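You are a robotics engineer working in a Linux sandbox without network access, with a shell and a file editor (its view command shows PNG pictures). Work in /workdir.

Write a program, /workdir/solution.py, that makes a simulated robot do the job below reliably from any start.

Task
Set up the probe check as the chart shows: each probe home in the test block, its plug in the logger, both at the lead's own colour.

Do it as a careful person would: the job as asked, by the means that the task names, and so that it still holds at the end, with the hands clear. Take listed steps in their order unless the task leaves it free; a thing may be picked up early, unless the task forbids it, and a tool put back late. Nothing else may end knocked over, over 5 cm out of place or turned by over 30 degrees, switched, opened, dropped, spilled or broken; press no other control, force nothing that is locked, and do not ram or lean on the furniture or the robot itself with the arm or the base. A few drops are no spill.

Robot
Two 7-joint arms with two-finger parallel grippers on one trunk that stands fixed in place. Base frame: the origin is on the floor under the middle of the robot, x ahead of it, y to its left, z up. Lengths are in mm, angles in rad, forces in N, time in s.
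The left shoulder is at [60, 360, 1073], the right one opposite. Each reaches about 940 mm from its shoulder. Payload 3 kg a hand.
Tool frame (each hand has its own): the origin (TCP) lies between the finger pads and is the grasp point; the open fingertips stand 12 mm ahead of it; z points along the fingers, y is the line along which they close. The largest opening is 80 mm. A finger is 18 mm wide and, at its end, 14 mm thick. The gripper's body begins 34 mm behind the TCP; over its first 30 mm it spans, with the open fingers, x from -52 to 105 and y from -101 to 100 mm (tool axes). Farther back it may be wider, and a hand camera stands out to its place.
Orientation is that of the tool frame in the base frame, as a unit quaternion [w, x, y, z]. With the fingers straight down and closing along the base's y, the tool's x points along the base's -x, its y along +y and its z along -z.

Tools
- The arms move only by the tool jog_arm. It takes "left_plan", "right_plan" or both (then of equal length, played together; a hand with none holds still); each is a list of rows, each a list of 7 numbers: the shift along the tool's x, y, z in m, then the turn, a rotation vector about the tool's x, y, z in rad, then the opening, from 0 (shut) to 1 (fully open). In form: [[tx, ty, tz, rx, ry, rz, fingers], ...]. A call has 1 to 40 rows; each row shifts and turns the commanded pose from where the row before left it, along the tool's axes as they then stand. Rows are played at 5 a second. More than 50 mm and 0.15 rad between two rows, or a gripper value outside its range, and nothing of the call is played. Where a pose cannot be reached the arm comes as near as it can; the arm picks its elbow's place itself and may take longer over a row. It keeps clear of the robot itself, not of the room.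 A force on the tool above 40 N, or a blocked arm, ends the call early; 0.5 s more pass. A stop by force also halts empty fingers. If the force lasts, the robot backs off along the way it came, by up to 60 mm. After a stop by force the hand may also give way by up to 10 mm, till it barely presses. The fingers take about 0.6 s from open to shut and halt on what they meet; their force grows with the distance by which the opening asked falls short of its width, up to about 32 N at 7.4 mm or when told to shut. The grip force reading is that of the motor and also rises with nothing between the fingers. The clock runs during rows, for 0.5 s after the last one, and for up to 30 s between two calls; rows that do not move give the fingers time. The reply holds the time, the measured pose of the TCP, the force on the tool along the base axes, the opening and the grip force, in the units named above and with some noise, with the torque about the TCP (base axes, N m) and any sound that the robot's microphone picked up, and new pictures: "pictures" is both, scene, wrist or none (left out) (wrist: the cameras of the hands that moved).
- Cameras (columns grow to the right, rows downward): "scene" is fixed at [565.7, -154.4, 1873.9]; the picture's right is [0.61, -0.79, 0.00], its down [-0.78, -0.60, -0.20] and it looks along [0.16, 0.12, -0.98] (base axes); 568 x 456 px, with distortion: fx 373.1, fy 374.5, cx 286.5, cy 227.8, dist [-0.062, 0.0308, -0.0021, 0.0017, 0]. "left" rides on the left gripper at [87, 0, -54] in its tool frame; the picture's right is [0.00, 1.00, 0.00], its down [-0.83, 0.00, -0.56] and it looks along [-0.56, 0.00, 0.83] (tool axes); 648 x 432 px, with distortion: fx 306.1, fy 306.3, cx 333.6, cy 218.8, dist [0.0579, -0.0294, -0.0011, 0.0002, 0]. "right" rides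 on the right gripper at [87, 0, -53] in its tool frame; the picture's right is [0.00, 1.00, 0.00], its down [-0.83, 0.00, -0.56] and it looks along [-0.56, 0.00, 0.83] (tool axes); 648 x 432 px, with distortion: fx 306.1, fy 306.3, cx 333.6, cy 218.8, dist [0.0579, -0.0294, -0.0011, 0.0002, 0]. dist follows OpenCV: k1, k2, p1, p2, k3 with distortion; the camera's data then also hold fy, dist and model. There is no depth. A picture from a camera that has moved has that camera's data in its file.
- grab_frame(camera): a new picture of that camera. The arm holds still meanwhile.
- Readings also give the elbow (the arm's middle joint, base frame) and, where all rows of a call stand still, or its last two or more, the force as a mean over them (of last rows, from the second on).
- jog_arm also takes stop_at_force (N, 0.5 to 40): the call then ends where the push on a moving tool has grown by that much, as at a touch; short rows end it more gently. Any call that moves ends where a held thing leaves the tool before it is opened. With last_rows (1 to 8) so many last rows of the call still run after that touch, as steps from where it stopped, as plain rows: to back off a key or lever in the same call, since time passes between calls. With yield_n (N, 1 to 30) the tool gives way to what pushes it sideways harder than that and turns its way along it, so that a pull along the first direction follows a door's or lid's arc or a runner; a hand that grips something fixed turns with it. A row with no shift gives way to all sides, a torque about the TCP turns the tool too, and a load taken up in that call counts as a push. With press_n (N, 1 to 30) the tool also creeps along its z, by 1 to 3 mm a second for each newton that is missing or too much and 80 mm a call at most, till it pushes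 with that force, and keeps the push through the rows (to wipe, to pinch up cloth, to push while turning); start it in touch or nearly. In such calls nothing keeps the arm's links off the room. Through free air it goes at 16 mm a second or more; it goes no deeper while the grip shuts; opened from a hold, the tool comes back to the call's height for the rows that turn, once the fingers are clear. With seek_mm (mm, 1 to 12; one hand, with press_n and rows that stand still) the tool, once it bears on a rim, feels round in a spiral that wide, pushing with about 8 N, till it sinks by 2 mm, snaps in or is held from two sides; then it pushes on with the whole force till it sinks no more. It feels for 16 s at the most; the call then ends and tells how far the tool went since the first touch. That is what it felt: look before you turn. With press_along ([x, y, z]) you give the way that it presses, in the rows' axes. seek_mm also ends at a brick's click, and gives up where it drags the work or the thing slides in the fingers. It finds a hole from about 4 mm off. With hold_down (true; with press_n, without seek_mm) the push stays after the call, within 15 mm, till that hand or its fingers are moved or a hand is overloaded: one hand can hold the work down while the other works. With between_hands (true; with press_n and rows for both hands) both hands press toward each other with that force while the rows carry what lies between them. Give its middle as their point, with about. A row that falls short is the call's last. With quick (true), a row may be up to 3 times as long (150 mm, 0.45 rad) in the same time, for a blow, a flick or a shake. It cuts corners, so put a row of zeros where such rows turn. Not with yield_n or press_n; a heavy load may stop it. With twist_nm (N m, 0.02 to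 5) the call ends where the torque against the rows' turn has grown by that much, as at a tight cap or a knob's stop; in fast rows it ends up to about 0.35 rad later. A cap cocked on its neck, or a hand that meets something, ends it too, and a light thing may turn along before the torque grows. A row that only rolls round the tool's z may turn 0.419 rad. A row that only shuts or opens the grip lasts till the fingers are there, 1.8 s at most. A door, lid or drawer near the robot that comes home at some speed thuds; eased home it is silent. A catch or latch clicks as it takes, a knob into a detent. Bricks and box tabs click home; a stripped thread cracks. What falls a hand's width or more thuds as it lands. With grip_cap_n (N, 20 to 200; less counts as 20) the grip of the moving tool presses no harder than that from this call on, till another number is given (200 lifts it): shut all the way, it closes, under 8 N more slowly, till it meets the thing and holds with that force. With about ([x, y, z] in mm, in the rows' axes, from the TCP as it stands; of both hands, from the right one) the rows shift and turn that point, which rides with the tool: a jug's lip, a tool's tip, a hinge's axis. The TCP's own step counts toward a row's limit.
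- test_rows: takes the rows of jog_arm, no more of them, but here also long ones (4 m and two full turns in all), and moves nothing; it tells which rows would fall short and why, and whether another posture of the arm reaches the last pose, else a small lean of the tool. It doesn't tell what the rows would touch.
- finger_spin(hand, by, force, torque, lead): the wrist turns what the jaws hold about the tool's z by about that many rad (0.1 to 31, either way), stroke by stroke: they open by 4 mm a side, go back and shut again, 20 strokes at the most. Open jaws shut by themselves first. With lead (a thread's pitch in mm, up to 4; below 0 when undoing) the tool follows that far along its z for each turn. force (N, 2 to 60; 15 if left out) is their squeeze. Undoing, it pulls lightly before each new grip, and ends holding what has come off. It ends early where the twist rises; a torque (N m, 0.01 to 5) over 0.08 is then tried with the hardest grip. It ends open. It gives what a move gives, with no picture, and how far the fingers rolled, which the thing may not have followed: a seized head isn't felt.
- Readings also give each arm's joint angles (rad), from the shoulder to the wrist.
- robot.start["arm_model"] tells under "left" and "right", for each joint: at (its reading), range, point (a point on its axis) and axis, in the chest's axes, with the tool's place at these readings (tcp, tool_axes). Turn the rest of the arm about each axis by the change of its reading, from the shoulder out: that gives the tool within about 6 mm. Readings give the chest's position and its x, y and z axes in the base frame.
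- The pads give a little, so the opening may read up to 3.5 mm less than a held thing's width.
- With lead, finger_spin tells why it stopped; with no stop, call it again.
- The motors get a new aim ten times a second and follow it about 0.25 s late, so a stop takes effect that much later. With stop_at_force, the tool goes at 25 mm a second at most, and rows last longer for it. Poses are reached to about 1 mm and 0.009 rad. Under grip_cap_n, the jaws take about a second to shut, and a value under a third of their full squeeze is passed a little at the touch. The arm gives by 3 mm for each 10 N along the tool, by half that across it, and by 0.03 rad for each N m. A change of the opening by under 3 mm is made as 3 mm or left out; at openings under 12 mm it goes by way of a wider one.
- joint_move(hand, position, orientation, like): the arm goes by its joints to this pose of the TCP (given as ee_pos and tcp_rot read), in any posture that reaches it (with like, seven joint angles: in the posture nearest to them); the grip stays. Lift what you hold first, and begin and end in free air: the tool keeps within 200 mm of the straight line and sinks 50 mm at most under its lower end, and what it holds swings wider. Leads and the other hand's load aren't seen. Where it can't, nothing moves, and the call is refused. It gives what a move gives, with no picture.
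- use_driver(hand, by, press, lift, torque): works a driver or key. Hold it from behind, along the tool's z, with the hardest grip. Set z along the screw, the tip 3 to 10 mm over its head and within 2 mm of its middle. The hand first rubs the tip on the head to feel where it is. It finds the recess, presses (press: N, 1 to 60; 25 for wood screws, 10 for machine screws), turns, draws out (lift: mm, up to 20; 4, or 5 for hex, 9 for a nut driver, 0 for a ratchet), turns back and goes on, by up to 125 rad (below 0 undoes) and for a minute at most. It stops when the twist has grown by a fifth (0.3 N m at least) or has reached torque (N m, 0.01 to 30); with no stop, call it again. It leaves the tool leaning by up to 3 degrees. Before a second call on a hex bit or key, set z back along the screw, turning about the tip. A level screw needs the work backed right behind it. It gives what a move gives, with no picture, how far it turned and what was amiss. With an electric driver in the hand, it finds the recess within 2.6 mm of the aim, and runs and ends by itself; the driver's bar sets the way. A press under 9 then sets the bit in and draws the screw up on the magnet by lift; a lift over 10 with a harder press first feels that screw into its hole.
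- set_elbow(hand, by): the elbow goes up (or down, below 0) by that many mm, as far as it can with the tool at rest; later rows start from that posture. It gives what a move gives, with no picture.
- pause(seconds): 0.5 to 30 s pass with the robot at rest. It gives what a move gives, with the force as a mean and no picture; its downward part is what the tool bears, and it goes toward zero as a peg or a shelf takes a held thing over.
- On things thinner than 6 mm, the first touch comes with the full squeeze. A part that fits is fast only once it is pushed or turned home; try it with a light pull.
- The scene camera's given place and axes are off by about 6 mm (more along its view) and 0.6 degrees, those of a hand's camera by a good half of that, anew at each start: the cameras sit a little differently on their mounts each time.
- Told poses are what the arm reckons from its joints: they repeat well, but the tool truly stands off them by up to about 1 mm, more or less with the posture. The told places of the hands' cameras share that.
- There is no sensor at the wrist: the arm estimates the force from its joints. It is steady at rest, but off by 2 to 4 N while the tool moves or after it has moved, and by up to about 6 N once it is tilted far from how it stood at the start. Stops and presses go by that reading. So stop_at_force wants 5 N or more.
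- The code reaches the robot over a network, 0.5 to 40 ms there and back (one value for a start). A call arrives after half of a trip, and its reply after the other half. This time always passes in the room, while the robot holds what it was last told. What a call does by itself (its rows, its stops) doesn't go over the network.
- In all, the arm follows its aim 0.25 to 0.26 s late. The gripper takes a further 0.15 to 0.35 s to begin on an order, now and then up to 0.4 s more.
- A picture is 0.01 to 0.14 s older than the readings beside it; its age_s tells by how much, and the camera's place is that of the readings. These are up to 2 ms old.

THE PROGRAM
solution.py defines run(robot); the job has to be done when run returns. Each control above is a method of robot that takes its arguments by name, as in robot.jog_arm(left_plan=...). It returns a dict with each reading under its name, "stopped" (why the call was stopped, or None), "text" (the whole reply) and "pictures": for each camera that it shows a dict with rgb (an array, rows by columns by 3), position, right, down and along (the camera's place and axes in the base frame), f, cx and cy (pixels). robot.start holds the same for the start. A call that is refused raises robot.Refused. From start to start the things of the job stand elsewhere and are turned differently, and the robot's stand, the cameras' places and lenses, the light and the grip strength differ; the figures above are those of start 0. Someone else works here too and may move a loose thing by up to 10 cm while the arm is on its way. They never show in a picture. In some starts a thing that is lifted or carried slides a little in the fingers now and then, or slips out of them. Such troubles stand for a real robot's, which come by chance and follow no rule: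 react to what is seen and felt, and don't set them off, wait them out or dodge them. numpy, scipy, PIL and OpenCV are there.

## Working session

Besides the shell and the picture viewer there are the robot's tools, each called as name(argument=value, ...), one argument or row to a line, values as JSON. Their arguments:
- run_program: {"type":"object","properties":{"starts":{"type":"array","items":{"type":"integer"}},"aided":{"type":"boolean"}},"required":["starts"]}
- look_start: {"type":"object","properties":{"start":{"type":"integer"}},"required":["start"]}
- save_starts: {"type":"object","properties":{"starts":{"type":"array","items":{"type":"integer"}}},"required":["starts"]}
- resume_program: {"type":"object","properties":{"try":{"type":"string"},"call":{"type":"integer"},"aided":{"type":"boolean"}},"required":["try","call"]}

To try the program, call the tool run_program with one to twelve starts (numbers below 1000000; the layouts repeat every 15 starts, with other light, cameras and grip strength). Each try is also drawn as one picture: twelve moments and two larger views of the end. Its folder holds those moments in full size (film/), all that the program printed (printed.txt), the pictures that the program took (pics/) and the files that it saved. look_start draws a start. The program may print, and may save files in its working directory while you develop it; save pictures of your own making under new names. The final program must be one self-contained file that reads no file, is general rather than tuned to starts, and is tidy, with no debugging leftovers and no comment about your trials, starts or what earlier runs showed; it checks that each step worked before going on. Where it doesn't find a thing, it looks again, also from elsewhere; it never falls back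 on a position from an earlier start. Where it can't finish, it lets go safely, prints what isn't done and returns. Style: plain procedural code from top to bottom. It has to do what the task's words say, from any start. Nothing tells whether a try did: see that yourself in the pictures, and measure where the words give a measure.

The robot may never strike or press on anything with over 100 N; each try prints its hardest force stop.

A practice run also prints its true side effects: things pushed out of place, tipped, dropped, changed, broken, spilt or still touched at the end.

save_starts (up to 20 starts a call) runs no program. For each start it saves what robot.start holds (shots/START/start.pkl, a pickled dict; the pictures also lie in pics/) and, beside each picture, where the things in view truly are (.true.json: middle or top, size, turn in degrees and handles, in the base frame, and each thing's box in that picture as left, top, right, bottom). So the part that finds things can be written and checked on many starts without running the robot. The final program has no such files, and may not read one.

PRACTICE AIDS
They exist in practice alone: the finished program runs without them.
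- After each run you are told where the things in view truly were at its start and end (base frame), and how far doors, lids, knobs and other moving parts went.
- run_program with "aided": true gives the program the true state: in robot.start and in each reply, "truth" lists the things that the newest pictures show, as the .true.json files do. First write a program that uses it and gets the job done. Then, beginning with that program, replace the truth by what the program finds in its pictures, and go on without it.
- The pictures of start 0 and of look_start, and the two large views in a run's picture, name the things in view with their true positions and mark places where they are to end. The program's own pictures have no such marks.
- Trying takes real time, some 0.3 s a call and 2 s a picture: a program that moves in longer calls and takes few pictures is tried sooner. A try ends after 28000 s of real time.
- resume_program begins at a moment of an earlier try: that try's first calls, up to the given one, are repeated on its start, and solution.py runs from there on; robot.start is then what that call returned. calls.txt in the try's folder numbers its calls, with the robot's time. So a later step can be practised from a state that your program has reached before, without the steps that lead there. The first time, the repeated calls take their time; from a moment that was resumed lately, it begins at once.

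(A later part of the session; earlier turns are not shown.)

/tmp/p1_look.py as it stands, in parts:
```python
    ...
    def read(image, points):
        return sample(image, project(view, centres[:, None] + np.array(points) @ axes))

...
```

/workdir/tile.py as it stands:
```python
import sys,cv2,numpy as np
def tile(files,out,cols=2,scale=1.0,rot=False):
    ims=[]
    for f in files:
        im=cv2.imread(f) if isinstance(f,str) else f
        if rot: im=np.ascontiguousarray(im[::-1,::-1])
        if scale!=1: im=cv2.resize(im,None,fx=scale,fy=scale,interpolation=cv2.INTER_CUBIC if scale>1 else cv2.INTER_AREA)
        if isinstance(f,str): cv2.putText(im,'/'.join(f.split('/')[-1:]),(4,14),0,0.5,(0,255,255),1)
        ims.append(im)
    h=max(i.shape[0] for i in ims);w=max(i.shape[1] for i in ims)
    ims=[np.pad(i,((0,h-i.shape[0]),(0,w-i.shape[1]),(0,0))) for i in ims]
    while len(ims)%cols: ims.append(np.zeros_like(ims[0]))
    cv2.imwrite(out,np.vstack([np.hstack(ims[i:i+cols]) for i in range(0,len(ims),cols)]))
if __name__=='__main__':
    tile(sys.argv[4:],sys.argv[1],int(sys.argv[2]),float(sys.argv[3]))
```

View /workdir/pics/a.png

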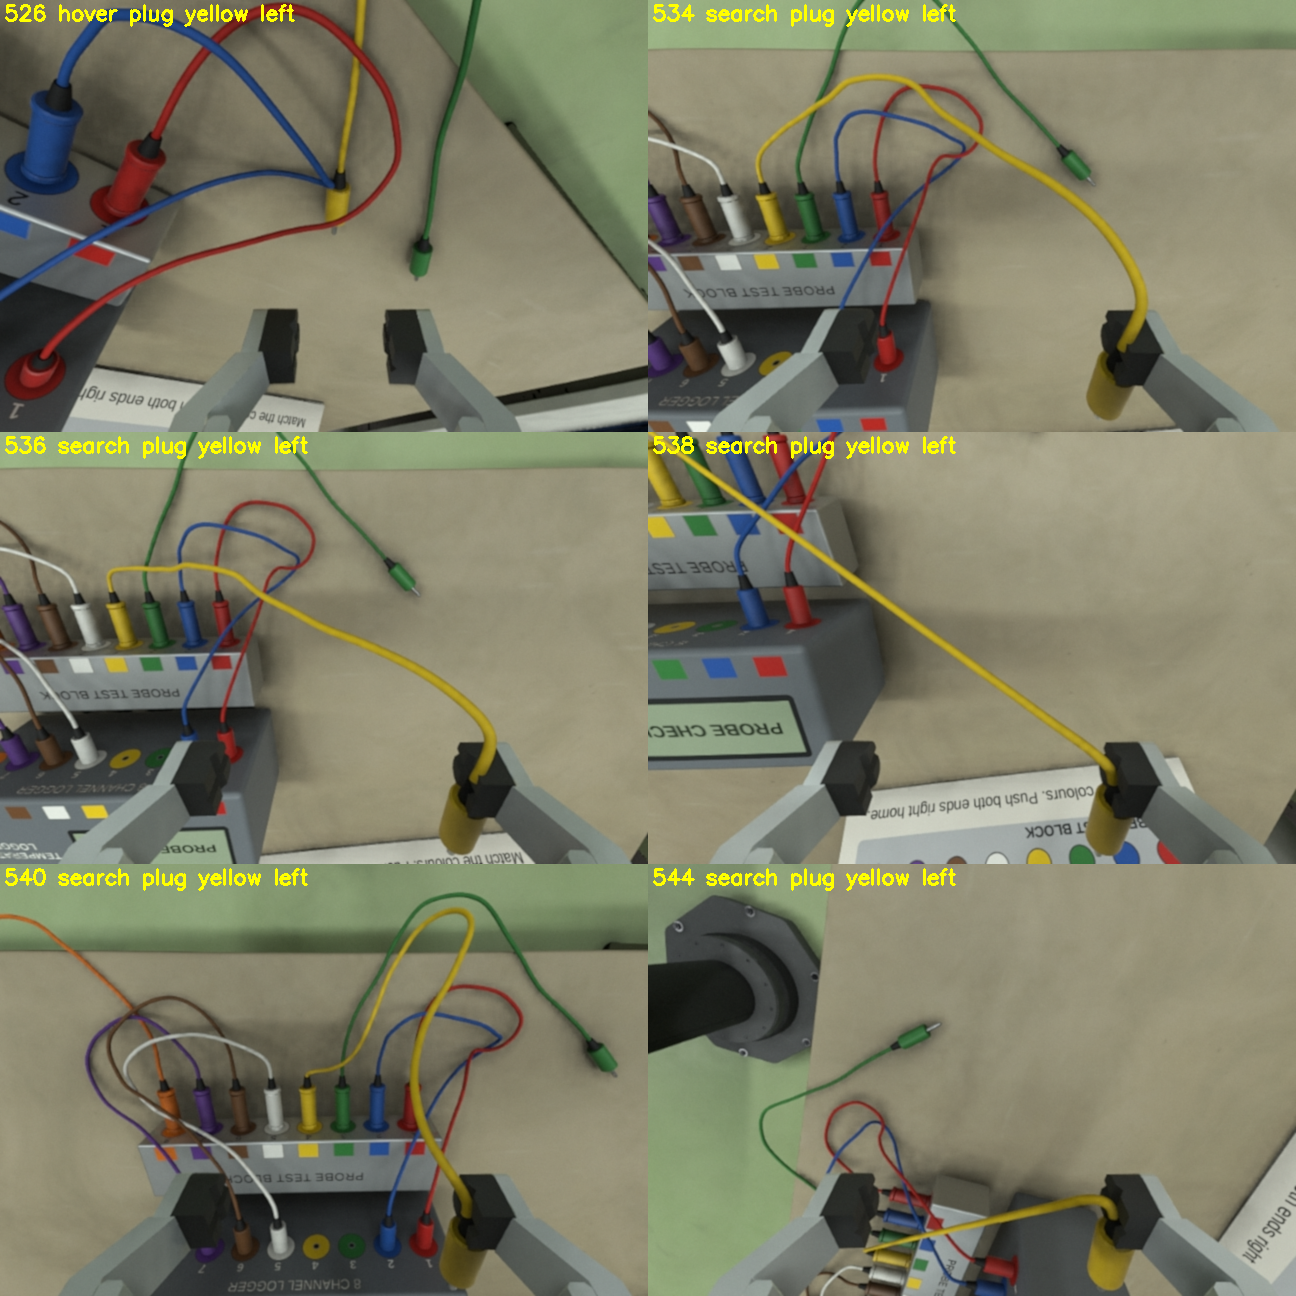

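```bash
cd /workdir && sed -n 1,45p dev/p1_look.py; cat > dev/t_grasp.py <<'E'
import sys,re,glob
for run in sorted(sum([glob.glob(a) for a in sys.argv[1:]],[])):
    L=open(run+'/notes.txt').read().split('\n')
    job=None
    for i,l in enumerate(L):
        if '=====' in l: job=' '.join(l.split()[2:4])
        if ' crowd ' in l and '[]' not in l:
            nxt=[x for x in L[i+1:i+12] if re.match(r'\[\d+\]\s+[lr] ',x)][:6]
            print(run[5:],job,l)
            for x in nxt[1:5]:
                m=re.search(r'(\[\d+\]).*?err (.*)',x); print('      ',m.group(1),m.group(2)[:130])
E
python dev/t_grasp.py 'runs/024*' 'runs/026*' | cut -c1-200
```

```text
"""Set up the probe check: each probe into the test block and its plug into the logger, colour by colour.

Lengths are in mm and angles in rad, in the base frame. A hand's attitude is (yaw, pitch, roll), all zero with the
fingers down and the camera on the robot's side. An end's pose is (x, y, z, heading, tilt) of the middle of its grip.
"""
import cv2
import numpy as np
from scipy.optimize import linear_sum_assignment
from scipy.spatial.transform import Rotation

DEG = np.pi / 180
UP = np.array([0.0, 0.0, 1.0])
SIDE = {"left": 1, "right": -1}
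OTHER = {"left": "right", "right": "left"}
TABLE = 740.0
SPACING = 32.0
DISC = 12.3
HOME = 2.5

# The block takes the probes, the logger the plugs: height of the sockets, of the top above them, and so on.
UNITS = {
    "probe": dict(height=22.0, top=24.25, label=9.65, depth=60.0, width=136.0),
    "plug": dict(height=80.0, top=45.4, label=13.1, depth=95.0, width=136.0),
}
# Half length and radius of an end's grip, length of its pin, how deep that goes in freely, and how high to aim it.
ENDS = {
    "probe": dict(half=21.3, radius=7.3, pin=39.1, free=25.0, aim=0.5),
    "plug": dict(half=13.5, radius=6.4, pin=13.3, free=5.0, aim=-0.6),
}
CORD = dict(half=12.0, radius=2.0)
# Hue in degrees and its tolerance, range of saturation, range of log brightness: all against the bare table.
COLOURS = {
    "red": (-3, 15, 0.5, 9.0, -9.0, 9.0),
    "blue": (232, 22, 0.4, 9.0, -9.0, 9.0),
    "green": (148, 25, 0.35, 9.0, -9.0, 9.0),
    "yellow": (86, 11, 0.45, 9.0, -9.0, 9.0),
    "white": (243, 30, 0.07, 0.33, -0.25, 9.0),
    "brown": (24, 30, 0.11, 0.56, -1.6, -0.08),
    "purple": (292, 24, 0.35, 9.0, -9.0, 9.0),
    "orange": (48, 20, 0.45, 9.0, -0.9, 9.0),
}

world = {}


024_start61 probe orange [21] crowd 0.0 False
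       [23] [0.  0.6 0.7] F [-1.5, -0.7, -0.6]  o 24.8 
       [24] [ 0.  -0.2 -0.7] F [-0.9, -0.2, 0.0]  o 24.8 
       [25]  F [-1.0, -0.1, -1.0]  o 12.2 
       [26] [-0.6 -0.1  0.5] F [-0.7, 0.5, -1.8]  o 12.2 
024_start61 probe green [62] crowd 0.0 False
       [64] [ 0.9  0.2 -0.1] F [-1.0, 0.8, 0.9]  o 24.1 stops so far: 1, the hardest at 40 N
       [65] [-0.5 -0.5  0.4] F [-1.1, 0.0, 1.1]  o 24.1 stops so far: 1, the hardest at 40 N
       [66]  F [-1.5, 0.1, -0.1]  o 12.2 stops so far: 1, the hardest at 40 N
       [67] [-0.3  0.2 -0.3] F [-1.1, -1.0, 0.5]  o 12.2 stops so far: 1, the hardest at 40 N
024_start61 probe yellow [99] crowd 0.0 False
       [101] [0.  0.2 0.3] F [-0.6, 0.2, -0.5]  o 24.8 stops so far: 1, the hardest at 40 N
       [102] [-0.1 -0.3  0.5] F [-1.2, 0.0, 0.0]  o 24.8 stops so far: 1, the hardest at 40 N
       [103]  F [-1.3, 0.0, 0.0]  o 12.2 stops so far: 1, the hardest at 40 N
       [104] [-0.2 -0.4 -0.2] F [-0.3, -0.3, -1.5]  o 12.2 stops so far: 1, the hardest at 40 N
024_start61 probe purple [152] crowd 0.0 False
       [154] [-0.1 -0.2  0.3] F [-0.8, 0.6, -0.8]  o 24.5 stops so far: 1, the hardest at 40 N
       [155] [-0.2  0.6  0.4] F [-1.5, -1.0, -1.7]  o 24.5 stops so far: 1, the hardest at 40 N
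       [156]  F [-1.6, -0.9, -1.8]  o 12.2 stops so far: 1, the hardest at 40 N
       [157] [-0.3 -0.4  0. ] F [-0.7, 0.1, -2.1]  o 12.2 stops so far: 1, the hardest at 40 N
024_start61 probe brown [202] crowd 0.0 False
       [204] [0.3 0.4 0.9] F [-0.9, -0.5, -1.8]  o 24.5 stops so far: 2, the hardest at 40 N
       [205] [ 0.1  0.6 -0.8] F [-1.2, -0.2, -0.8]  o 24.5 stops so far: 2, the hardest at 40 N
       [206]  F [-1.1, -0.2, -0.7]  o 12.2 stops so far: 2, the hardest at 40 N
       [207] [0.  0.  0.2] F [0.4, -0.3, -2.7]  o 12.2 stops so far: 2, the hardest at 40 N
024_start61 probe red [239] crowd 0.0 False
       [241] [-0.  -0.1 -0.3] F [-0.8, -0.3, -0.2]  o 24.5 stops so far: 2, the hardest at 40 N
       [242] [-0.2  0.4 -0. ] F [-1.3, 0.2, -0.3]  o 24.5 stops so far: 2, the hardest at 40 N
       [243]  F [-1.2, 0.0, -0.1]  o 12.2 stops so far: 2, the hardest at 40 N
       [244] [ 0.2 -0.1 -0. ] F [-0.2, 0.0, 0.2]  o 12.2 stops so far: 2, the hardest at 40 N
024_start61 probe blue [276] crowd 0.0 False
       [278] [ 0.2  0.6 -0.3] F [-2.0, 0.2, -1.2]  o 24.8 stops so far: 2, the hardest at 40 N
       [279] [ 0.8 -0.5  0.2] F [-0.2, -0.6, -1.3]  o 24.8 stops so far: 2, the hardest at 40 N
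       [280]  F [-0.2, -0.6, -1.2]  o 12.2 stops so far: 2, the hardest at 40 N
       [281] [-0.2  0.1 -0.2] F [-1.1, -0.8, -2.3]  o 12.2 stops so far: 2, the hardest at 40 N
024_start61 probe white [329] crowd 0.0 False
       [331] [ 0.5  0.4 -0.3] F [-1.2, -0.4, 0.7]  o 30.2 stops so far: 2, the hardest at 40 N
       [332] [ 0.1 -0.   0.1] F [-1.5, 0.1, -0.3]  o 30.2 stops so far: 2, the hardest at 40 N
       [333]  F [-2.0, -0.1, 0.1]  o 12.2 stops so far: 2, the hardest at 40 N
       [334] [0.1 0.  0.6] F [-0.6, -0.1, -0.6]  o 12.2 stops so far: 2, the hardest at 40 N
024_start61 plug white [386] crowd 0.0 False
       [388] [-0.2 -0.2  0.2] F [0.0, -0.8, -0.4]  o 22.3 stops so far: 2, the hardest at 40 N
       [389] [ 0.3  0.1 -0.4] F [-1.4, -0.8, 0.5]  o 22.3 stops so far: 2, the hardest at 40 N
       [390]  F [-1.1, -1.4, 0.9]  o 11.5 stops so far: 2, the hardest at 40 N
       [391] [-0.3 -0.4  0.3] F [-0.9, 0.0, -2.1]  o 11.5 stops so far: 2, the hardest at 40 N
024_start61 plug blue [412] crowd 0.0 False
       [414] [-0.3 -0.2 -0. ] F [-0.1, -0.4, 1.0]  o 23.0 stops so far: 2, the hardest at 40 N
       [415] [0.2 0.5 0.4] F [-1.1, 0.4, -0.8]  o 23.0 stops so far: 2, the hardest at 40 N
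       [416]  F [-0.4, 0.9, 0.0]  o 11.5 stops so far: 2, the hardest at 40 N
       [417] [-0.  -0.4 -0.4] F [-1.1, 0.2, -1.1]  o 11.5 stops so far: 2, the hardest at 40 N
024_start61 plug red [437] crowd 0.0 False
       [439] [ 0.2 -0.4 -0.8] F [-1.6, -1.1, 0.0]  o 22.3 stops so far: 2, the hardest at 40 N
       [440] [-0.6 -0.4  1.2] F [-0.5, -0.7, 0.4]  o 22.3 stops so far: 2, the hardest at 40 N
       [441]  F [-0.2, -0.6, -0.7]  o 11.9 stops so far: 2, the hardest at 40 N
       [442] [-0.6 -0.5  0.5] F [-1.1, 0.3, -1.8]  o 11.9 stops so far: 2, the hardest at 40 N
024_start61 plug brown [463] crowd 0.0 True
       [465] [-0.   0.5 -0.4] F [0.1, 0.1, -0.5]  o 23.0 stops so far: 2, the hardest at 40 N
       [466] [0.  0.4 0.5] F [-1.5, -0.8, -0.4]  o 23.0 stops so far: 2, the hardest at 40 N
       [467]  F [-0.5, -1.6, -0.7]  o 11.5 stops so far: 2, the hardest at 40 N
       [468] [-0.3 -0.3 -0.4] F [0.1, -1.1, -1.5]  o 11.5 stops so far: 2, the hardest at 40 N
024_start61 plug purple [488] crowd 0.0 False
       [490] [-0.1 -0.1 -0. ] F [0.3, -0.6, -0.9]  o 22.7 stops so far: 2, the hardest at 40 N
       [491] [ 0.  -0.2  0.8] F [-1.2, -0.7, -1.5]  o 22.7 stops so far: 2, the hardest at 40 N
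       [492]  F [-1.2, -0.8, -1.5]  o 11.5 stops so far: 2, the hardest at 40 N
       [493] [-0.1  0.3 -0.1] F [0.2, 0.5, -0.6]  o 11.5 stops so far: 2, the hardest at 40 N
024_start61 plug yellow [514] crowd 68.0 False
       [516] [-0.1  0.4 -0.4] F [0.1, -0.1, 0.8]  o 23.0 stops so far: 2, the hardest at 40 N
       [517] [ 0.2 -0.2  0.3] F [-0.5, -0.2, -0.4]  o 23.0 stops so far: 2, the hardest at 40 N
       [518]  F [-0.1, -0.3, -0.2]  o 11.5 stops so far: 2, the hardest at 40 N
       [519] [-0.4 -0.1  0.7] F [-1.2, -0.1, -1.0]  o 11.5 stops so far: 2, the hardest at 40 N
024_start61 plug green [547] crowd 0.0 False
       [549] [ 0.5 -0.2 -0. ] F [0.3, 0.7, -0.6]  o 22.7 stops so far: 2, the hardest at 40 N
       [550] [-0.4  0.4  0.5] F [-1.5, -0.4, 0.2]  o 22.7 stops so far: 2, the hardest at 40 N
       [551]  F [-1.3, -0.4, 0.3]  o 11.5 stops so far: 2, the hardest at 40 N
       [552] [ 0.3 -0.2 -0.3] F [-1.1, 0.1, -1.4]  o 11.5 stops so far: 2, the hardest at 40 N
024_start61 plug orange [573] crowd 0.0 False
       [575] [0.4 0.3 0.1] F [-0.2, -0.3, -0.4]  o 23.0 stops so far: 2, the hardest at 40 N
       [576] [ 0.2 -0.5 -0.1] F [-0.4, -1.3, -0.7]  o 23.0 stops so far: 2, the hardest at 40 N
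       [577]  F [-0.4, -1.2, -0.6]  o 11.5 stops so far: 2, the hardest at 40 N
       [578] [-0.7  0.1 -0.3] F [-0.3, -0.9, -1.6]  o 11.5 stops so far: 2, the hardest at 40 N
024_start62 probe green [22] crowd 0.0 False
       [24] [0.2 0.6 0.4] F [0.1, 0.8, -0.9]  o 24.4 
       [25] [-0.3 -1.  -0.3] F [-0.1, 1.0, -1.9]  o 24.4 
       [26]  F [0.1, 1.5, -1.2]  o 12.6 
       [27] [-0.5  0.3 -0.1] F [0.3, 1.8, -2.0]  o 12.6 
024_start62 probe yellow [60] crowd 0.0 False
       [62] [-0.6 -0.2 -0.4] F [-0.2, -1.9, 0.0]  o 25.0 
       [63] [-0.   0.   0.3] F [-0.7, -1.2, 0.8]  o 25.0 
       [64]  F [-0.7, -1.1, 0.9]  o 12.4 
       [65] [-0.1 -0.2 -0.4] F [1.2, -1.8, -0.5]  o 12.4 
024_start62 probe orange [112] crowd 0.0 False
       [114] [0.3 0.1 0.3] F [-0.1, -0.5, 0.6]  o 25.0 
       [115] [0.4 0.2 0.3] F [-0.7, -0.5, -0.7]  o 25.0 
       [116]  F [-0.7, -0.6, -0.7]  o 12.4 
       [117] [-0.2 -0.4 -0.6] F [0.8, -0.4, -0.3]  o 12.4 
024_start62 probe purple [149] crowd 0.0 False
       [151] [ 0.2  0.2 -0.2] F [0.3, 1.3, -1.6]  o 25.0 
       [152] [-0.2 -0.5  0.1] F [-0.6, 2.5, -0.5]  o 25.0 
       [153]  F [-0.5, 2.7, -0.1]  o 12.6 
       [154] [ 0.7 -0.1 -0.3] F [0.2, 0.9, -0.7]  o 12.6 
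024_start62 probe brown [429] crowd 0.0 True
       [431] [ 1.3  0.2 -0.1] F [-1.0, -2.3, 2.0]  o 24.4 stops so far: 15, the hardest at 62 N
       [432] [-0.6  0.2 -0.6] F [-0.5, -2.0, 0.3]  o 24.4 stops so far: 15, the hardest at 62 N
       [433]  F [-0.4, -1.7, 1.1]  o 12.6 stops so far: 15, the hardest at 62 N
       [434] [-0.   0.1 -0.5] F [-0.2, -1.0, -0.4]  o 12.6 stops so far: 15, the hardest at 62 N
024_start63 probe green [22] crowd 0.0 False
       [24] [-0.1 -0.1 -0.2] F [-1.3, 0.6, 0.1]  o 24.4 
       [25] [0.7 0.1 0.7] F [-0.3, -0.6, 2.3]  o 24.4 
       [26]  F [0.9, -0.9, 2.2]  o 12.2 
       [27] [-0.7  0.3 -0.6] F [0.5, 1.2, 0.9]  o 12.2 
024_start63 probe orange [60] crowd 0.0 False
       [62] [-0.3 -0.1  0.5] F [0.2, 1.2, 1.5]  o 25.0 
       [63] [ 0.1 -0.2 -0.6] F [0.9, 0.5, 1.5]  o 25.0 
       [64]  F [0.8, 0.6, 1.3]  o 12.5 
       [65] [-0.1  0.3  0.7] F [-0.2, 0.2, -0.8]  o 12.5 
024_start63 probe purple [98] crowd 0.0 False
       [100] [-0.  -0.3 -0.2] F [-0.8, 0.0, 2.3]  o 25.0 
       [101] [-0.1  0.8  0.6] F [-1.4, 0.7, 1.6]  o 25.0 
       [102]  F [-1.3, 1.3, 1.6]  o 12.2 
       [103] [-0.3 -0.3 -0. ] F [-1.5, 0.1, 2.0]  o 12.2 
024_start63 probe yellow [154] crowd 0.0 False
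       [156] [0.6 0.3 0.2] F [-0.7, -0.3, 1.0]  o 24.2 
       [157] [-0.9 -0.1  0.3] F [0.0, -0.4, 0.9]  o 24.2 
       [158]  F [0.3, -0.3, 0.9]  o 12.2 
       [159] [ 0.7  0.  -0.5] F [-0.1, 0.4, -1.1]  o 12.2 
024_start63 probe red [206] crowd 0.0 False
       [208] [-0.  -0.1  0.8] F [1.5, 0.9, 1.6]  o 24.2 
       [209] [ 0.3 -0.  -0.2] F [-0.6, 1.2, 1.1]  o 24.2 
       [210]  F [0.1, 1.7, 1.4]  o 12.2 
       [211] [-0.9  0.4  0.2] F [0.4, 0.9, 2.2]  o 12.2 
024_start63 probe brown [244] crowd 0.0 True
       [246] [ 0.  -0.2  0.1] F [-0.2, 0.3, 0.1]  o 24.2 stops so far: 1, the hardest at 40 N
       [247] [-0.   0.3 -0.2] F [0.0, 0.3, 0.9]  o 24.2 stops so far: 1, the hardest at 40 N
       [248]  F [0.0, 0.3, 1.0]  o 12.5 stops so far: 1, the hardest at 40 N
       [249] [-0.4 -0.  -0.1] F [0.2, 1.2, -0.4]  o 12.5 stops so far: 1, the hardest at 40 N
024_start63 probe white [281] crowd 0.0 False
       [283] [-0.2 -0.8  0.1] F [-1.0, -0.7, 2.9]  o 25.0 stops so far: 1, the hardest at 40 N
       [284] [0.6 1.2 0.5] F [-1.0, -1.2, 3.3]  o 25.0 stops so far: 1, the hardest at 40 N
       [285]  F [-0.9, -1.2, 3.3]  o 12.2 stops so far: 1, the hardest at 40 N
       [286] [-0.3 -0.8 -0.5] F [0.3, 1.2, 1.2]  o 12.2 stops so far: 1, the hardest at 40 N
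024_start63 probe blue [336] crowd 0.0 False
       [338] [-0.9  0.7 -0.7] F [0.4, 0.3, 1.3]  o 24.2 stops so far: 1, the hardest at 40 N
       [339] [ 0.4 -0.   0. ] F [-1.0, 1.2, 0.8]  o 24.2 stops so far: 1, the hardest at 40 N
       [340]  F [-1.2, 1.1, 0.8]  o 12.2 stops so far: 1, the hardest at 40 N
       [341] [ 0.2  0.6 -0.2] F [-1.4, 0.7, 0.3]  o 12.2 stops so far: 1, the hardest at 40 N
024_start63 plug blue [394] crowd 66.0 False
       [396] [-0.5  0.2 -0.4] F [-0.1, 0.0, 1.7]  o 23.1 stops so far: 1, the hardest at 40 N
       [397] [-0.1  0.2 -0.1] F [-0.2, 0.1, 1.3]  o 23.1 stops so far: 1, the hardest at 40 N
       [398]  F [-0.7, -1.0, 2.4]  o 11.4 stops so far: 1, the hardest at 40 N
       [399] [ 0.4  0.2 -0.1] F [-1.2, 0.6, 2.0]  o 11.4 stops so far: 1, the hardest at 40 N
024_start63 plug white [429] crowd 0.0 False
       [431] [-0.1 -0.5  0.3] F [-1.9, 2.1, 1.7]  o 22.9 stops so far: 1, the hardest at 40 N
       [432] [ 1.   0.3 -0.3] F [-0.5, 1.5, 2.1]  o 22.9 stops so far: 1, the hardest at 40 N
       [433]  F [-0.4, 2.0, 1.7]  o 11.4 stops so far: 1, the hardest at 40 N
       [434] [-0.1 -0.4  0. ] F [-0.2, 0.8, 0.7]  o 11.4 stops so far: 1, the hardest at 40 N
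024_start63 plug brown [454] crowd 0.0 True
       [456] [-0.   0.3  0.4] F [-2.7, 0.6, 2.7]  o 22.6 stops so far: 1, the hardest at 40 N
       [457] [0.2 0.2 0.1] F [-2.4, 1.1, 3.3]  o 22.6 stops so far: 1, the hardest at 40 N
       [458]  F [-2.6, 1.0, 2.3]  o 11.7 stops so far: 1, the hardest at 40 N
       [459] [ 0.  -0.2 -0.4] F [-2.1, 0.4, 0.7]  o 11.7 stops so far: 1, the hardest at 40 N
024_start63 plug red [480] crowd 0.0 False
       [482] [-0.1  0.1 -0.3] F [-1.2, 0.1, 0.4]  o 22.9 stops so far: 1, the hardest at 40 N
       [483] [0.2 0.3 0.6] F [-1.1, -0.8, -0.1]  o 22.9 stops so far: 1, the hardest at 40 N
       [484]  F [-1.1, -0.8, 0.0]  o 11.4 stops so far: 1, the hardest at 40 N
       [485] [-0.1  0.2  0. ] F [-1.8, 1.2, -0.1]  o 11.4 stops so far: 1, the hardest at 40 N
024_start63 plug yellow [505] crowd 30.0 False
       [507] [-1.3  0.4 -1.4] F [-0.8, 0.8, 2.9]  o 17.4 stops so far: 1, the hardest at 40 N
       [508] [ 1.2 -0.8  0.9] F [0.0, -0.6, 1.5]  o 17.4 stops so far: 1, the hardest at 40 N
       [509]  F [-0.9, 0.2, 0.7]  o 11.4 stops so far: 1, the hardest at 40 N
       [510] [ 0.5 -0.   0.2] F [-0.9, 1.1, 3.1]  o 11.4 stops so far: 1, the hardest at 40 N | stopped in row 11 (left hand): the force on the
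024_start63 plug purple [539] crowd 0.0 False
       [541] [-0.   0.4 -0.2] F [-0.6, 0.9, 2.3]  o 22.9 stops so far: 1, the hardest at 40 N
       [542] [ 0.4 -0.1  0.3] F [-1.0, 0.8, 2.9]  o 22.9 stops so far: 1, the hardest at 40 N
       [543]  F [-1.0, 1.0, 2.9]  o 11.7 stops so far: 1, the hardest at 40 N
       [544] [-0.4  0.  -0.8] F [-2.6, -0.3, 1.0]  o 11.7 stops so far: 1, the hardest at 40 N
024_start63 plug orange [570] crowd 0.0 False
       [572] [-0.5 -0.3  0.4] F [-1.2, 0.8, 1.7]  o 22.9 stops so far: 1, the hardest at 40 N
       [573] [ 0.  -0.5  0.1] F [-1.6, -0.4, 2.0]  o 22.9 stops so far: 1, the hardest at 40 N
       [574]  F [-1.8, -0.3, 2.0]  o 11.7 stops so far: 1, the hardest at 40 N
       [575] [ 0.1 -0.1 -0.4] F [-1.9, 0.0, 1.4]  o 11.7 stops so far: 1, the hardest at 40 N
024_start63 plug green [596] crowd 0.0 False
< truncated lines 227-760 >
...0.4] F [1.4, 2.5, 1.5]  o 12.2 
024_start73 plug blue [391] crowd 0.0 False
       [393] [ 0.2 -0.5 -0.3] F [-0.2, -0.4, 1.5]  o 23.0 
       [394] [-0.3 -0.2  0.5] F [-0.5, -0.7, 1.3]  o 23.0 
       [395]  F [-0.6, -0.7, 1.4]  o 11.9 
       [396] [-0.4  0.2 -0.2] F [2.1, 0.3, -0.2]  o 11.9 
024_start73 plug white [417] crowd 44.0 False
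       [419] [ 0.1 -1.1 -0.9] F [1.5, 0.1, 0.3]  o 23.0 
       [420] [-0.6  0.7  1.6] F [0.4, 0.5, 3.9]  o 23.0 
       [421]  F [0.8, 0.2, 5.6]  o 11.5 
       [422] [ 0.2 -1.1  0.5] F [-0.6, -1.2, 3.9]  o 11.5 
024_start73 plug brown [450] crowd 0.0 True
       [452] [ 0.1 -0.1 -0.3] F [1.3, 0.1, 0.6]  o 22.7 
       [453] [-0.1 -0.2  0.1] F [1.0, -0.6, 1.7]  o 22.7 
       [454]  F [0.9, -0.5, 1.7]  o 11.5 
       [455] [0.3 0.2 0.2] F [1.3, 0.1, 2.8]  o 11.5 
024_start73 plug red [476] crowd 0.0 False
       [478] [ 0.1  0.5 -0.5] F [0.2, 1.3, 0.4]  o 23.0 
       [479] [-0.6  0.   0.2] F [1.1, 1.4, 1.0]  o 23.0 
       [480]  F [-0.2, 0.9, 0.8]  o 11.5 
       [481] [0.2 0.6 0. ] F [0.2, 0.5, -1.0]  o 11.5 
024_start73 plug yellow [501] crowd 0.0 False
       [503] [-0.1  0.3 -0.1] F [1.7, -0.8, -0.8]  o 22.7 
       [504] [-0.  -0.3 -0. ] F [1.5, -0.6, 1.8]  o 22.7 
       [505]  F [1.5, -0.6, 2.0]  o 11.5 
       [506] [0.2 0.  0.2] F [0.3, -0.3, -1.3]  o 11.5 
024_start73 plug purple [527] crowd 0.0 False
       [529] [ 0.8 -0.5 -0.6] F [1.5, -0.3, 1.3]  o 27.0 
       [530] [0.2 0.6 0.2] F [0.6, 0.4, 1.6]  o 27.0 
       [531]  F [0.7, 0.4, 2.3]  o 11.9 
       [532] [-0.4 -0.1  0.6] F [0.1, 0.4, 0.3]  o 11.9 
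024_start73 plug orange [552] crowd 0.0 False
       [554] [ 0.4 -1.1  0.3] F [0.8, 1.4, 2.5]  o 22.7 
       [555] [-0.4  0.5 -0.1] F [0.8, 1.3, 2.0]  o 22.7 
       [556]  F [0.7, 1.1, 2.0]  o 11.9 
       [557] [-0.7  0.8 -0.5] F [1.4, 0.5, 0.7]  o 11.9 
024_start73 plug green [578] crowd 0.0 False
       [580] [-0.3  0.5  0.3] F [-0.2, 0.8, 0.8]  o 23.0 
       [581] [ 0.5  0.5 -0.4] F [-0.2, -0.1, 2.6]  o 23.0 
       [582]  F [-0.3, -0.2, 2.5]  o 11.9 
       [583] [-0.3 -0.9  0.3] F [1.3, -0.2, -1.3]  o 11.9 
024_start74 probe orange [21] crowd 0.0 False
       [23] [-0.3  1.  -0.5] F [1.3, -2.4, 0.9]  o 24.8 
       [24] [ 0.3 -0.7 -0. ] F [0.4, -2.4, -0.3]  o 24.8 
       [25]  F [0.5, -1.6, -0.4]  o 12.4 
       [26] [0.2 0.5 0. ] F [0.6, -1.9, -1.2]  o 12.4 
024_start74 probe purple [59] crowd 0.0 False
       [61] [-0.2 -0.7  0.5] F [-0.7, 0.1, -0.7]  o 25.1 
       [62] [ 0.1  0.9 -0.1] F [0.8, 0.4, -0.1]  o 25.1 
       [63]  F [0.8, 0.4, -0.2]  o 12.4 
       [64] [-0.4 -0.6 -0.8] F [-0.1, -0.2, -2.6]  o 12.4 
024_start74 probe green [120] crowd 17.0 False
       [122] [-0.1  0.2 -0.8] F [0.2, 0.3, 0.8]  o 24.8 
       [123] [ 1.1 -0.3  2.8] F [0.9, 2.6, 3.3]  o 24.8 
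       [124]  F [1.0, 2.6, 3.6]  o 12.1 
       [125] [-0.2  0.9 -2.2] F [-0.2, -0.2, -1.2]  o 12.1 
024_start74 probe green [132] crowd 0.0 False
       [134] [ 0.3 -0.1 -0.3] F [1.4, 0.4, -1.1]  o 24.8 
       [135] [-0.1  0.6  0.6] F [-0.2, 1.0, -0.9]  o 24.8 
       [136]  F [0.5, 1.7, 0.2]  o 12.4 
       [137] [ 0.   0.1 -0.6] F [0.3, 0.1, -1.7]  o 12.4 
024_start74 probe yellow [169] crowd 0.0 False
       [171] [0.1 0.2 0.7] F [-0.5, -0.7, 0.0]  o 25.1 
       [172] [-0.   0.  -0.3] F [0.8, -2.1, -0.1]  o 25.1 
       [173]  F [0.8, -2.1, -0.1]  o 12.4 
       [174] [-0.   0.1 -0.1] F [0.0, -2.4, -0.3]  o 12.4 
024_start74 probe red [222] crowd 0.0 False
       [224] [-0.2  0.3 -0.7] F [1.0, 0.8, -0.8]  o 24.8 
       [225] [-0.7  0.1  0.1] F [0.4, 0.7, -1.1]  o 24.8 
       [226]  F [0.4, 0.7, -1.1]  o 12.4 
       [227] [-0.  -0.7 -0.3] F [-0.2, 0.2, -0.9]  o 12.4 
024_start74 probe brown [259] crowd 0.0 False
       [261] [-0.1  0.   0.6] F [-0.4, -1.8, 0.5]  o 24.2 
       [262] [ 0.5  0.1 -0.3] F [0.0, -1.5, 0.6]  o 24.2 
       [263]  F [0.4, -0.9, 0.4]  o 12.4 
       [264] [-0.3  0.5 -0.3] F [0.1, -2.0, 1.1]  o 12.4 
024_start74 probe white [296] crowd 0.0 False
       [298] [-0.7  0.2  0.3] F [1.0, -0.4, -0.8]  o 30.1 
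       [299] [ 0.4 -0.7 -0. ] F [1.6, 0.4, -1.4]  o 30.1 
       [300]  F [1.6, 0.3, -1.3]  o 12.4 
       [301] [-0.1  0.2  0.2] F [0.4, 0.6, -1.6]  o 12.4 
024_start74 probe blue [351] crowd 0.0 False
       [353] [ 0.1 -0.4  0. ] F [0.5, -2.3, 0.3]  o 25.4 
       [354] [-0.3  0.6 -0.4] F [-1.8, -3.2, -0.5]  o 25.4 
       [355]  F [-1.5, -2.9, 0.8]  o 12.1 
       [356] [-0.2 -0.2 -0.1] F [-0.1, -3.2, -1.4]  o 12.1 
024_start74 probe blue [370] crowd 0.0 False
       [372] [-0.2 -0.3 -0.2] F [0.8, 0.0, -0.1]  o 24.2 
       [373] [-0.1  0.3  0.2] F [0.5, -0.8, -0.5]  o 24.2 
       [374]  F [0.5, -1.1, -1.3]  o 12.4 
       [375] [ 0.2 -0.3 -0.3] F [1.5, 0.7, -0.9]  o 12.4 
024_start74 plug blue [407] crowd 3.0 False
       [409] [-0.1 -0.1  0.5] F [1.1, 0.1, -0.8]  o 22.6 
       [410] [ 0.1 -0.4  1.6] F [1.5, 0.1, 4.1]  o 22.6 
       [411]  F [0.0, 1.4, 4.1]  o 11.8 
       [412] [-0.2 -0.1 -1.8] F [0.9, 1.5, -3.1]  o 11.5 
024_start74 plug white [433] crowd 0.0 False
       [435] [ 0.6  0.7 -0. ] F [0.8, -0.9, 0.3]  o 22.9 
       [436] [-1.   0.9 -0.2] F [0.5, -2.7, 0.4]  o 22.9 
       [437]  F [0.5, -2.7, 0.3]  o 11.5 
       [438] [ 0.1 -1.2  0.3] F [0.5, -1.2, 0.6]  o 11.5 
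024_start74 plug brown [458] crowd 0.0 True
       [460] [ 0.3 -0.5  0.2] F [1.7, -2.1, -0.5]  o 22.6 
       [461] [ 0.2  0.4 -0.5] F [0.8, -2.7, 1.6]  o 22.6 
       [462]  F [0.2, -2.7, 0.7]  o 11.8 
       [463] [-0.7  0.1  0. ] F [1.4, -1.6, 0.1]  o 11.8 
024_start74 plug red [484] crowd 0.0 False
       [486] [-0.5 -0.2 -0.8] F [0.2, 1.2, 0.2]  o 22.9 
       [487] [ 0.1 -0.   0.4] F [0.7, 0.3, -0.6]  o 22.9 
       [488]  F [0.7, 0.3, -0.6]  o 11.8 
       [489] [-0.4  0.3  0.5] F [0.7, -0.4, -1.3]  o 11.8 
024_start74 plug yellow [509] crowd 132.0 True
       [511] [-0.4  0.9 -0.2] F [0.0, 0.0, -1.2]  o 29.8 
       [512] [ 0.  -0.9  2. ] F [1.2, -1.3, 3.4]  o 27.3 
       [513]  F [3.0, -1.3, 2.9]  o 11.5 
       [514] [-1.3  0.6 -2.1] F [1.6, 0.7, -2.3]  o 11.5 
024_start74 plug green [534] crowd 0.0 False
       [536] [ 0.8 -0.5 -0.3] F [-0.1, 0.1, 0.2]  o 22.6 
       [537] [-0.1  0.1  0.9] F [1.6, 0.2, -0.5]  o 22.6 
       [538]  F [1.6, 0.4, -0.7]  o 11.8 
       [539] [-0.9  0.4 -0.4] F [0.9, 0.2, -1.8]  o 11.8 
024_start74 plug purple [560] crowd 79.0 False
       [562] [-0.5  0.4 -0.7] F [0.8, -1.1, 0.1]  o 27.0 
       [563] [ 0.   0.  -0.2] F [0.8, -2.2, -0.5]  o 27.0 
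       [564]  F [1.3, -2.1, 0.6]  o 12.1 
       [565] [-0.6  0.3  1.1] F [-0.3, -0.8, 0.1]  o 11.8 stopped in row 9 (right hand): the force on the tool changed by as much as was asked;
024_start74 plug orange [596] crowd 287.0 False
       [598] [ 0.1 -0.4  1. ] F [0.1, -1.1, -0.8]  o 41.2 
       [599] [-0.2  0.1 -0.6] F [0.2, -1.5, -0.4]  o 41.2 
       [600]  F [-0.2, -0.2, 3.7]  o 11.8 
       [601] [ 0.9 -1.2 -2. ] F [-0.7, -2.2, -1.6]  o 11.5 
024_start74 plug orange [608] crowd 0.0 False
       [610] [ 0.3 -0.2  0.2] F [-0.1, 0.3, 1.6]  o 23.2 
       [611] [-0.1  0.1  0.1] F [0.6, -2.1, 0.3]  o 23.2 
       [612]  F [0.7, -2.1, 0.3]  o 11.8 
       [613] [-0.3  0.3 -0.1] F [0.9, -0.5, 0.7]  o 11.8 
024_start75 probe orange [21] crowd 0.0 False
       [23] [-0.1  0.1  0.4] F [-0.3, 1.4, -2.0]  o 24.4 
       [24] [ 0.6  0.5 -0.2] F [0.7, 1.1, -0.3]  o 24.4 
       [25]  F [-1.0, 0.9, -0.1]  o 12.3 
       [26] [-0.1 -0.  -0.5] F [-0.7, 1.2, -2.4]  o 12.3 
024_start75 probe green [59] crowd 0.0 False
       [61] [-0.2 -0.1 -0. ] F [0.7, -0.8, 1.1]  o 24.1 
       [62] [ 0.2 -0.3  0.1] F [1.1, 0.2, 0.4]  o 24.1 
       [63]  F [1.2, 0.1, 0.4]  o 12.3 
       [64] [0.2 0.1 0.4] F [0.1, -1.4, -1.0]  o 12.3 
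024_start75 probe yellow [96] crowd 0.0 False
       [98] [ 0.2 -0.6 -0.5] F [-2.2, 0.8, -1.0]  o 24.9 
       [99] [-0.1 -1.   0.5] F [-2.5, 2.0, -1.2]  o 24.9 
       [100]  F [-2.2, 1.5, -1.8]  o 12.3 
       [101] [-1.3 -0.3 -0.7] F [-0.6, 1.0, -3.8]  o 12.3 
024_start75 probe purple [149] crowd 0.0 False
       [151] [ 0.6 -0.4 -0.5] F [1.1, -0.7, 0.9]  o 24.4 
       [152] [ 0.2  0.7 -0.1] F [0.0, -1.6, 0.9]  o 24.4 
       [153]  F [-0.3, -0.8, 1.0]  o 12.3 
       [154] [-0.6 -0.2 -0. ] F [0.1, -1.9, -1.8]  o 12.3 
024_start75 probe red [201] crowd 0.0 False
       [203] [ 0.7  0.3 -0.5] F [0.6, -0.3, -0.3]  o 24.9 
       [204] [ 0.2 -0.2  0.5] F [-0.4, -2.6, 0.1]  o 24.9 
       [205]  F [-0.3, -2.6, 0.1]  o 12.3 
       [206] [-0.4 -0.   0.2] F [-2.3, -0.1, -0.4]  o 12.3 
024_start75 probe brown [238] crowd 0.0 False
       [240] [-0.2  0.  -0.7] F [-0.6, 2.3, -1.5]  o 24.1 
       [241] [ 0.1 -0.2  0.3] F [-1.0, 1.8, -2.0]  o 24.1 
       [242]  F [-1.0, 1.9, -2.1]  o 12.3 
       [243] [ 0.1  0.  -0.1] F [-0.2, 1.3, -3.9]  o 12.3 
024_start75 probe white [275] crowd 0.0 False
       [277] [ 0.5 -0.3  0.7] F [-0.9, -2.9, 0.8]  o 30.0 
       [278] [0.3 0.2 0.1] F [-0.4, -2.3, 0.8]  o 30.0 
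       [279]  F [-0.4, -2.3, 0.8]  o 12.3 
       [280] [-0.4 -0.2 -0.3] F [-0.5, -1.5, -2.5]  o 12.3 
024_start75 probe blue [419] crowd 0.0 False
       [421] [-0.2  0.2 -0.7] F [0.3, 2.3, -3.5]  o 37.5 stops so far: 6, the hardest at 40 N
       [422] [-0.3 -0.1  0.5] F [-0.3, 2.3, -3.4]  o 37.5 stops so far: 6, the hardest at 40 N
       [423]  F [-0.5, 3.0, -2.8]  o 13.4 stops so far: 6, the hardest at 40 N
       [424] [ 0.5  0.4 -0.4] F [-0.8, 3.0, -4.7]  o 13.4 stops so far: 6, the hardest at 40 N
024_start75 probe blue [436] crowd 77.0 False
       [438] [-0.4  0.1  0.7] F [0.1, -2.0, 0.3]  o 24.4 stops so far: 6, the hardest at 40 N
       [439] [ 0.2 -0.4  0.7] F [0.0, -0.3, 4.2]  o 24.4 stops so far: 6, the hardest at 40 N
       [440]  F [0.0, -0.9, 3.3]  o 12.0 stops so far: 6, the hardest at 40 N
       [441] [-0.3  0.9 -0.5] F [0.3, -0.9, 1.5]  o 12.0 stops so far: 6, the hardest at 40 N
024_start75 plug blue [511] crowd 0.0 False
       [513] [-0.3  0.1  0. ] F [-0.4, -2.3, 1.2]  o 23.0 stops so far: 9, the hardest at 40 N
       [514] [-0.2  0.3 -0.3] F [-0.6, -0.3, 2.0]  o 23.0 stops so far: 9, the hardest at 40 N
       [515]  F [-0.6, -0.2, 2.3]  o 11.5 stops so far: 9, the hardest at 40 N
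       [516] [ 0.  -0.1 -0. ] F [-0.4, -2.1, -0.2]  o 11.5 stops so far: 9, the hardest at 40 N
024_start75 plug white [538] crowd 0.0 False
       [540] [ 0.   0.  -0.7] F [-0.4, 3.4, -2.4]  o 26.9 stops so far: 9, the hardest at 40 N
       [541] [-0.1 -0.  -0. ] F [-0.4, 3.4, -1.8]  o 26.9 stops so far: 9, the hardest at 40 N
       [542]  F [-0.1, 3.5, -1.8]  o 11.8 stops so far: 9, the hardest at 40 N
       [543] [-0.8 -0.1  0. ] F [0.5, 3.1, -3.6]  o 11.8 stops so far: 9, the hardest at 40 N
024_start75 plug white [550] crowd 0.0 False
       [552] [-0.5  0.4 -0.5] F [-0.3, 2.1, -1.3]  o 23.0 stops so far: 9, the hardest at 40 N
       [553] [-0.  -0.2 -0. ] F [-1.1, 2.3, -1.5]  o 23.0 stops so far: 9, the hardest at 40 N
       [554]  F [-1.0, 2.4, -1.3]  o 11.5 stops so far: 9, the hardest at 40 N
       [555] [ 0.8 -0.8  0.2] F [0.3, 2.2, -3.1]  o 11.5 stops so far: 9, the hardest at 40 N
024_start75 plug brown [575] crowd 0.0 True
       [577] [ 0.2 -0.3  0.6] F [1.1, 2.6, -2.5]  o 22.7 stops so far: 9, the hardest at 40 N
       [578] [ 0.5  0.5 -0.1] F [-0.2, 2.7, -0.9]  o 22.4 stops so far: 9, the hardest at 40 N
       [579]  F [0.5, 2.9, -1.7]  o 11.5 stops so far: 9, the hardest at 40 N
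       [580] [-0.3 -0.4 -0.6] F [0.5, 2.7, -3.2]  o 11.5 stops so far: 9, the hardest at 40 N
024_start75 plug red [601] crowd 0.0 False
       [603] [-0.1  0.2 -0.4] F [-1.1, -0.7, 2.4]  o 23.0 stops so far: 9, the hardest at 40 N
       [604] [-0.3 -0.5  0.1] F [-0.5, -0.1, 2.6]  o 23.0 stops so far: 9, the hardest at 40 N
       [605]  F [-0.6, -0.2, 2.6]  o 11.5 stops so far: 9, the hardest at 40 N
       [606] [0.7 0.1 0.3] F [-0.3, -0.8, -1.9]  o 11.5 stops so far: 9, the hardest at 40 N
024_start75 plug purple [628] crowd 0.0 False
       [630] [ 0.3 -0.2 -1. ] F [0.9, 1.8, -1.6]  o 23.0 stops so far: 9, the hardest at 40 N
       [631] [ 0.2 -0.2  0.5] F [0.0, 2.0, -0.8]  o 23.0 stops so far: 9, the hardest at 40 N
       [632]  F [0.0, 2.1, -0.8]  o 11.5 stops so far: 9, the hardest at 40 N
       [633] [-0.4  0.1 -0.4] F [0.9, 3.1, -2.9]  o 11.5 stops so far: 9, the hardest at 40 N
024_start75 plug yellow [654] crowd 92.0 True
       [656] [-0.2 -0.1 -0.8] F [1.2, 0.1, 2.1]  o 23.0 stops so far: 9, the hardest at 40 N
       [657] [0.2 0.1 2. ] F [1.7, -2.6, 3.8]  o 23.2 stops so far: 9, the hardest at 40 N
       [658]  F [1.2, -1.3, 3.6]  o 11.5 stops so far: 9, the hardest at 40 N
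       [659] [ 0.3  0.1 -0.8] F [-0.7, -0.7, 0.0]  o 11.5 stops so far: 9, the hardest at 40 N
024_start75 plug yellow [674] crowd 0.0 False
       [676] [-0.4  0.2  0.4] F [-0.3, -1.2, 0.2]  o 22.4 stops so far: 9, the hardest at 40 N
       [677] [ 0.1 -0.6  0.1] F [-0.7, -2.4, 1.9]  o 22.4 stops so far: 9, the hardest at 40 N
       [678]  F [-0.7, -2.4, 1.9]  o 11.5 stops so far: 9, the hardest at 40 N
       [679] [-0.2  0.4 -0.1] F [1.3, 0.2, 0.0]  o 11.5 stops so far: 9, the hardest at 40 N
024_start75 plug green [721] crowd 0.0 False
       [723] [-0.1 -0.2 -0.9] F [-0.7, -0.7, 1.4]  o 22.7 stops so far: 10, the hardest at 40 N
       [724] [-0.5 -0.3 -0. ] F [0.1, -0.2, 2.4]  o 22.7 stops so far: 10, the hardest at 40 N
       [725]  F [0.3, -0.1, 2.2]  o 11.5 stops so far: 10, the hardest at 40 N
       [726] [-0.2  0.   0.2] F [0.4, -1.3, -0.6]  o 11.5 stops so far: 10, the hardest at 40 N
024_start75 plug orange [747] crowd 0.0 False
       [749] [0.4 0.2 0.2] F [0.0, 2.2, -2.5]  o 23.0 stops so far: 10, the hardest at 40 N
       [750] [-0.2 -0.2  0.3] F [1.3, 1.5, -2.4]  o 23.0 stops so far: 10, the hardest at 40 N
       [751]  F [0.9, 2.2, -2.2]  o 11.5 stops so far: 10, the hardest at 40 N
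       [752] [ 0.4 -0.2 -0.3] F [0.6, 2.6, -4.3]  o 11.5 stops so far: 10, the hardest at 40 N
026_start80 plug yellow [526] crowd 74.0 ['red', 'orange']
       [528] [ 0.4  0.3 -0.3] F [-0.3, 0.7, 1.4]  o 23.0 stops so far: 1, the hardest at 40 N
       [529] [0.4 0.4 1. ] F [0.0, 0.8, 4.6]  o 22.8 stops so far: 1, the hardest at 40 N
       [530]  F [1.3, -0.4, 4.9]  o 11.5 stops so far: 1, the hardest at 40 N
       [531] [-0.1 -0.7 -0.9] F [-0.3, 0.1, 1.4]  o 11.5 stops so far: 1, the hardest at 40 N
026_start81 plug yellow [499] crowd 140.0 ['red', 'orange']
       [501] [-0.2  0.4 -0. ] F [-0.5, -1.5, -0.6]  o 22.7 
       [502] [ 0.2 -0.8  1.5] F [-1.4, -0.4, 4.0]  o 22.4 
       [503]  F [1.0, -1.6, 4.7]  o 12.0 
       [504] [-0.2  1.4 -2.2] F [0.3, -0.6, 0.3]  o 12.0 
026_start90 plug yellow [526] crowd 191.0 ['red', 'orange']
       [528] [ 0.2  0.7 -0.1] F [4.7, 1.0, -1.7]  o 23.0 
       [529] [ 0.6 -0.6  1. ] F [5.0, 0.4, 2.9]  o 23.4 
       [530]  F [9.1, -1.7, 7.4]  o 3.5 stops so far: 1, the hardest at 78 N | stopped in row 1 (left hand): the force on the tool passed its l
       [531]  F [1.8, 1.7, 3.0]  o 23.2 stops so far: 1, the hardest at 78 N
```

```bash
cd /workdir && cat dev/t_plan.py; python dev/t_plan.py 4 0.62 026_start90:mid 026_start80:mid 026_start81:mid 026_start78:mid 026_start76:mid 026_start84:mid 026_start87:mid 026_start89:mid
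```

```text
# t_plan.py scale run:call[,call..] ... -> top-down rectified views in the block's frame
import pickle,glob,sys,numpy as np,re,cv2
src=''.join(open(f'dev/{n}.py').read() for n in('p1_look','p2_move','p3_pick','p4_seat'))
exec('\n'.join(l for l in src.split('\n') if not l.endswith('#DEBUG')))
sys.path.insert(0,'/workdir')
from tile import tile
def plan(ls):
    row=ls[0]['rows']['probe']
    a,b=np.meshgrid(np.arange(170,-190,-1.0),np.arange(400,-400,-1.0),indexing='ij')
    P=np.stack([a,b,np.full(a.shape,-19.0)],-1)@row_axes(row)+row[:3]
    out=np.zeros(a.shape+(3,),np.float32); best=np.full(a.shape,1e9)
    for l in ls:
        v=plain_view(l['pic'],l['fix']); px=project(v,P)
        im=sample(np.asarray(l['pic']['rgb'],np.float32),px,-1.0)
        d=np.linalg.norm(px-[330,170],axis=2)+1e9*((im[...,0]<0)|(px[...,1]>310))
        m=d<best; out[m]=im[m]; best=np.minimum(best,d)
    im=np.ascontiguousarray(out[...,::-1].clip(0,255).astype(np.uint8))
    for y in range(-300,301,100):
        for x in (100,0,-100): cv2.circle(im,(400-y,170-x),2,(255,0,255),-1)
    return im
if __name__=='__main__':
    ims=[]
    for a in sys.argv[3:]:
        run,what=a.split(':')
        L=pickle.load(open('runs/'+run+'/log.pkl','rb'))
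        if what=='mid': ls=[l for l in L if l.get('tag')=='survey' and l['job'] and l['job'][0]=='survey'][:4:2]
        elif what=='end': ls=[l for l in L if l.get('tag')=='after'][:4:2]
        else: ls=[l for l in L if l['call'] in map(int,what.split(','))]
        im=plan(ls); cv2.putText(im,a,(4,20),0,0.7,(0,255,255),2); ims.append(im)
    tile(ims,'/workdir/pics/a.png',int(sys.argv[1]),float(sys.argv[2]))
```

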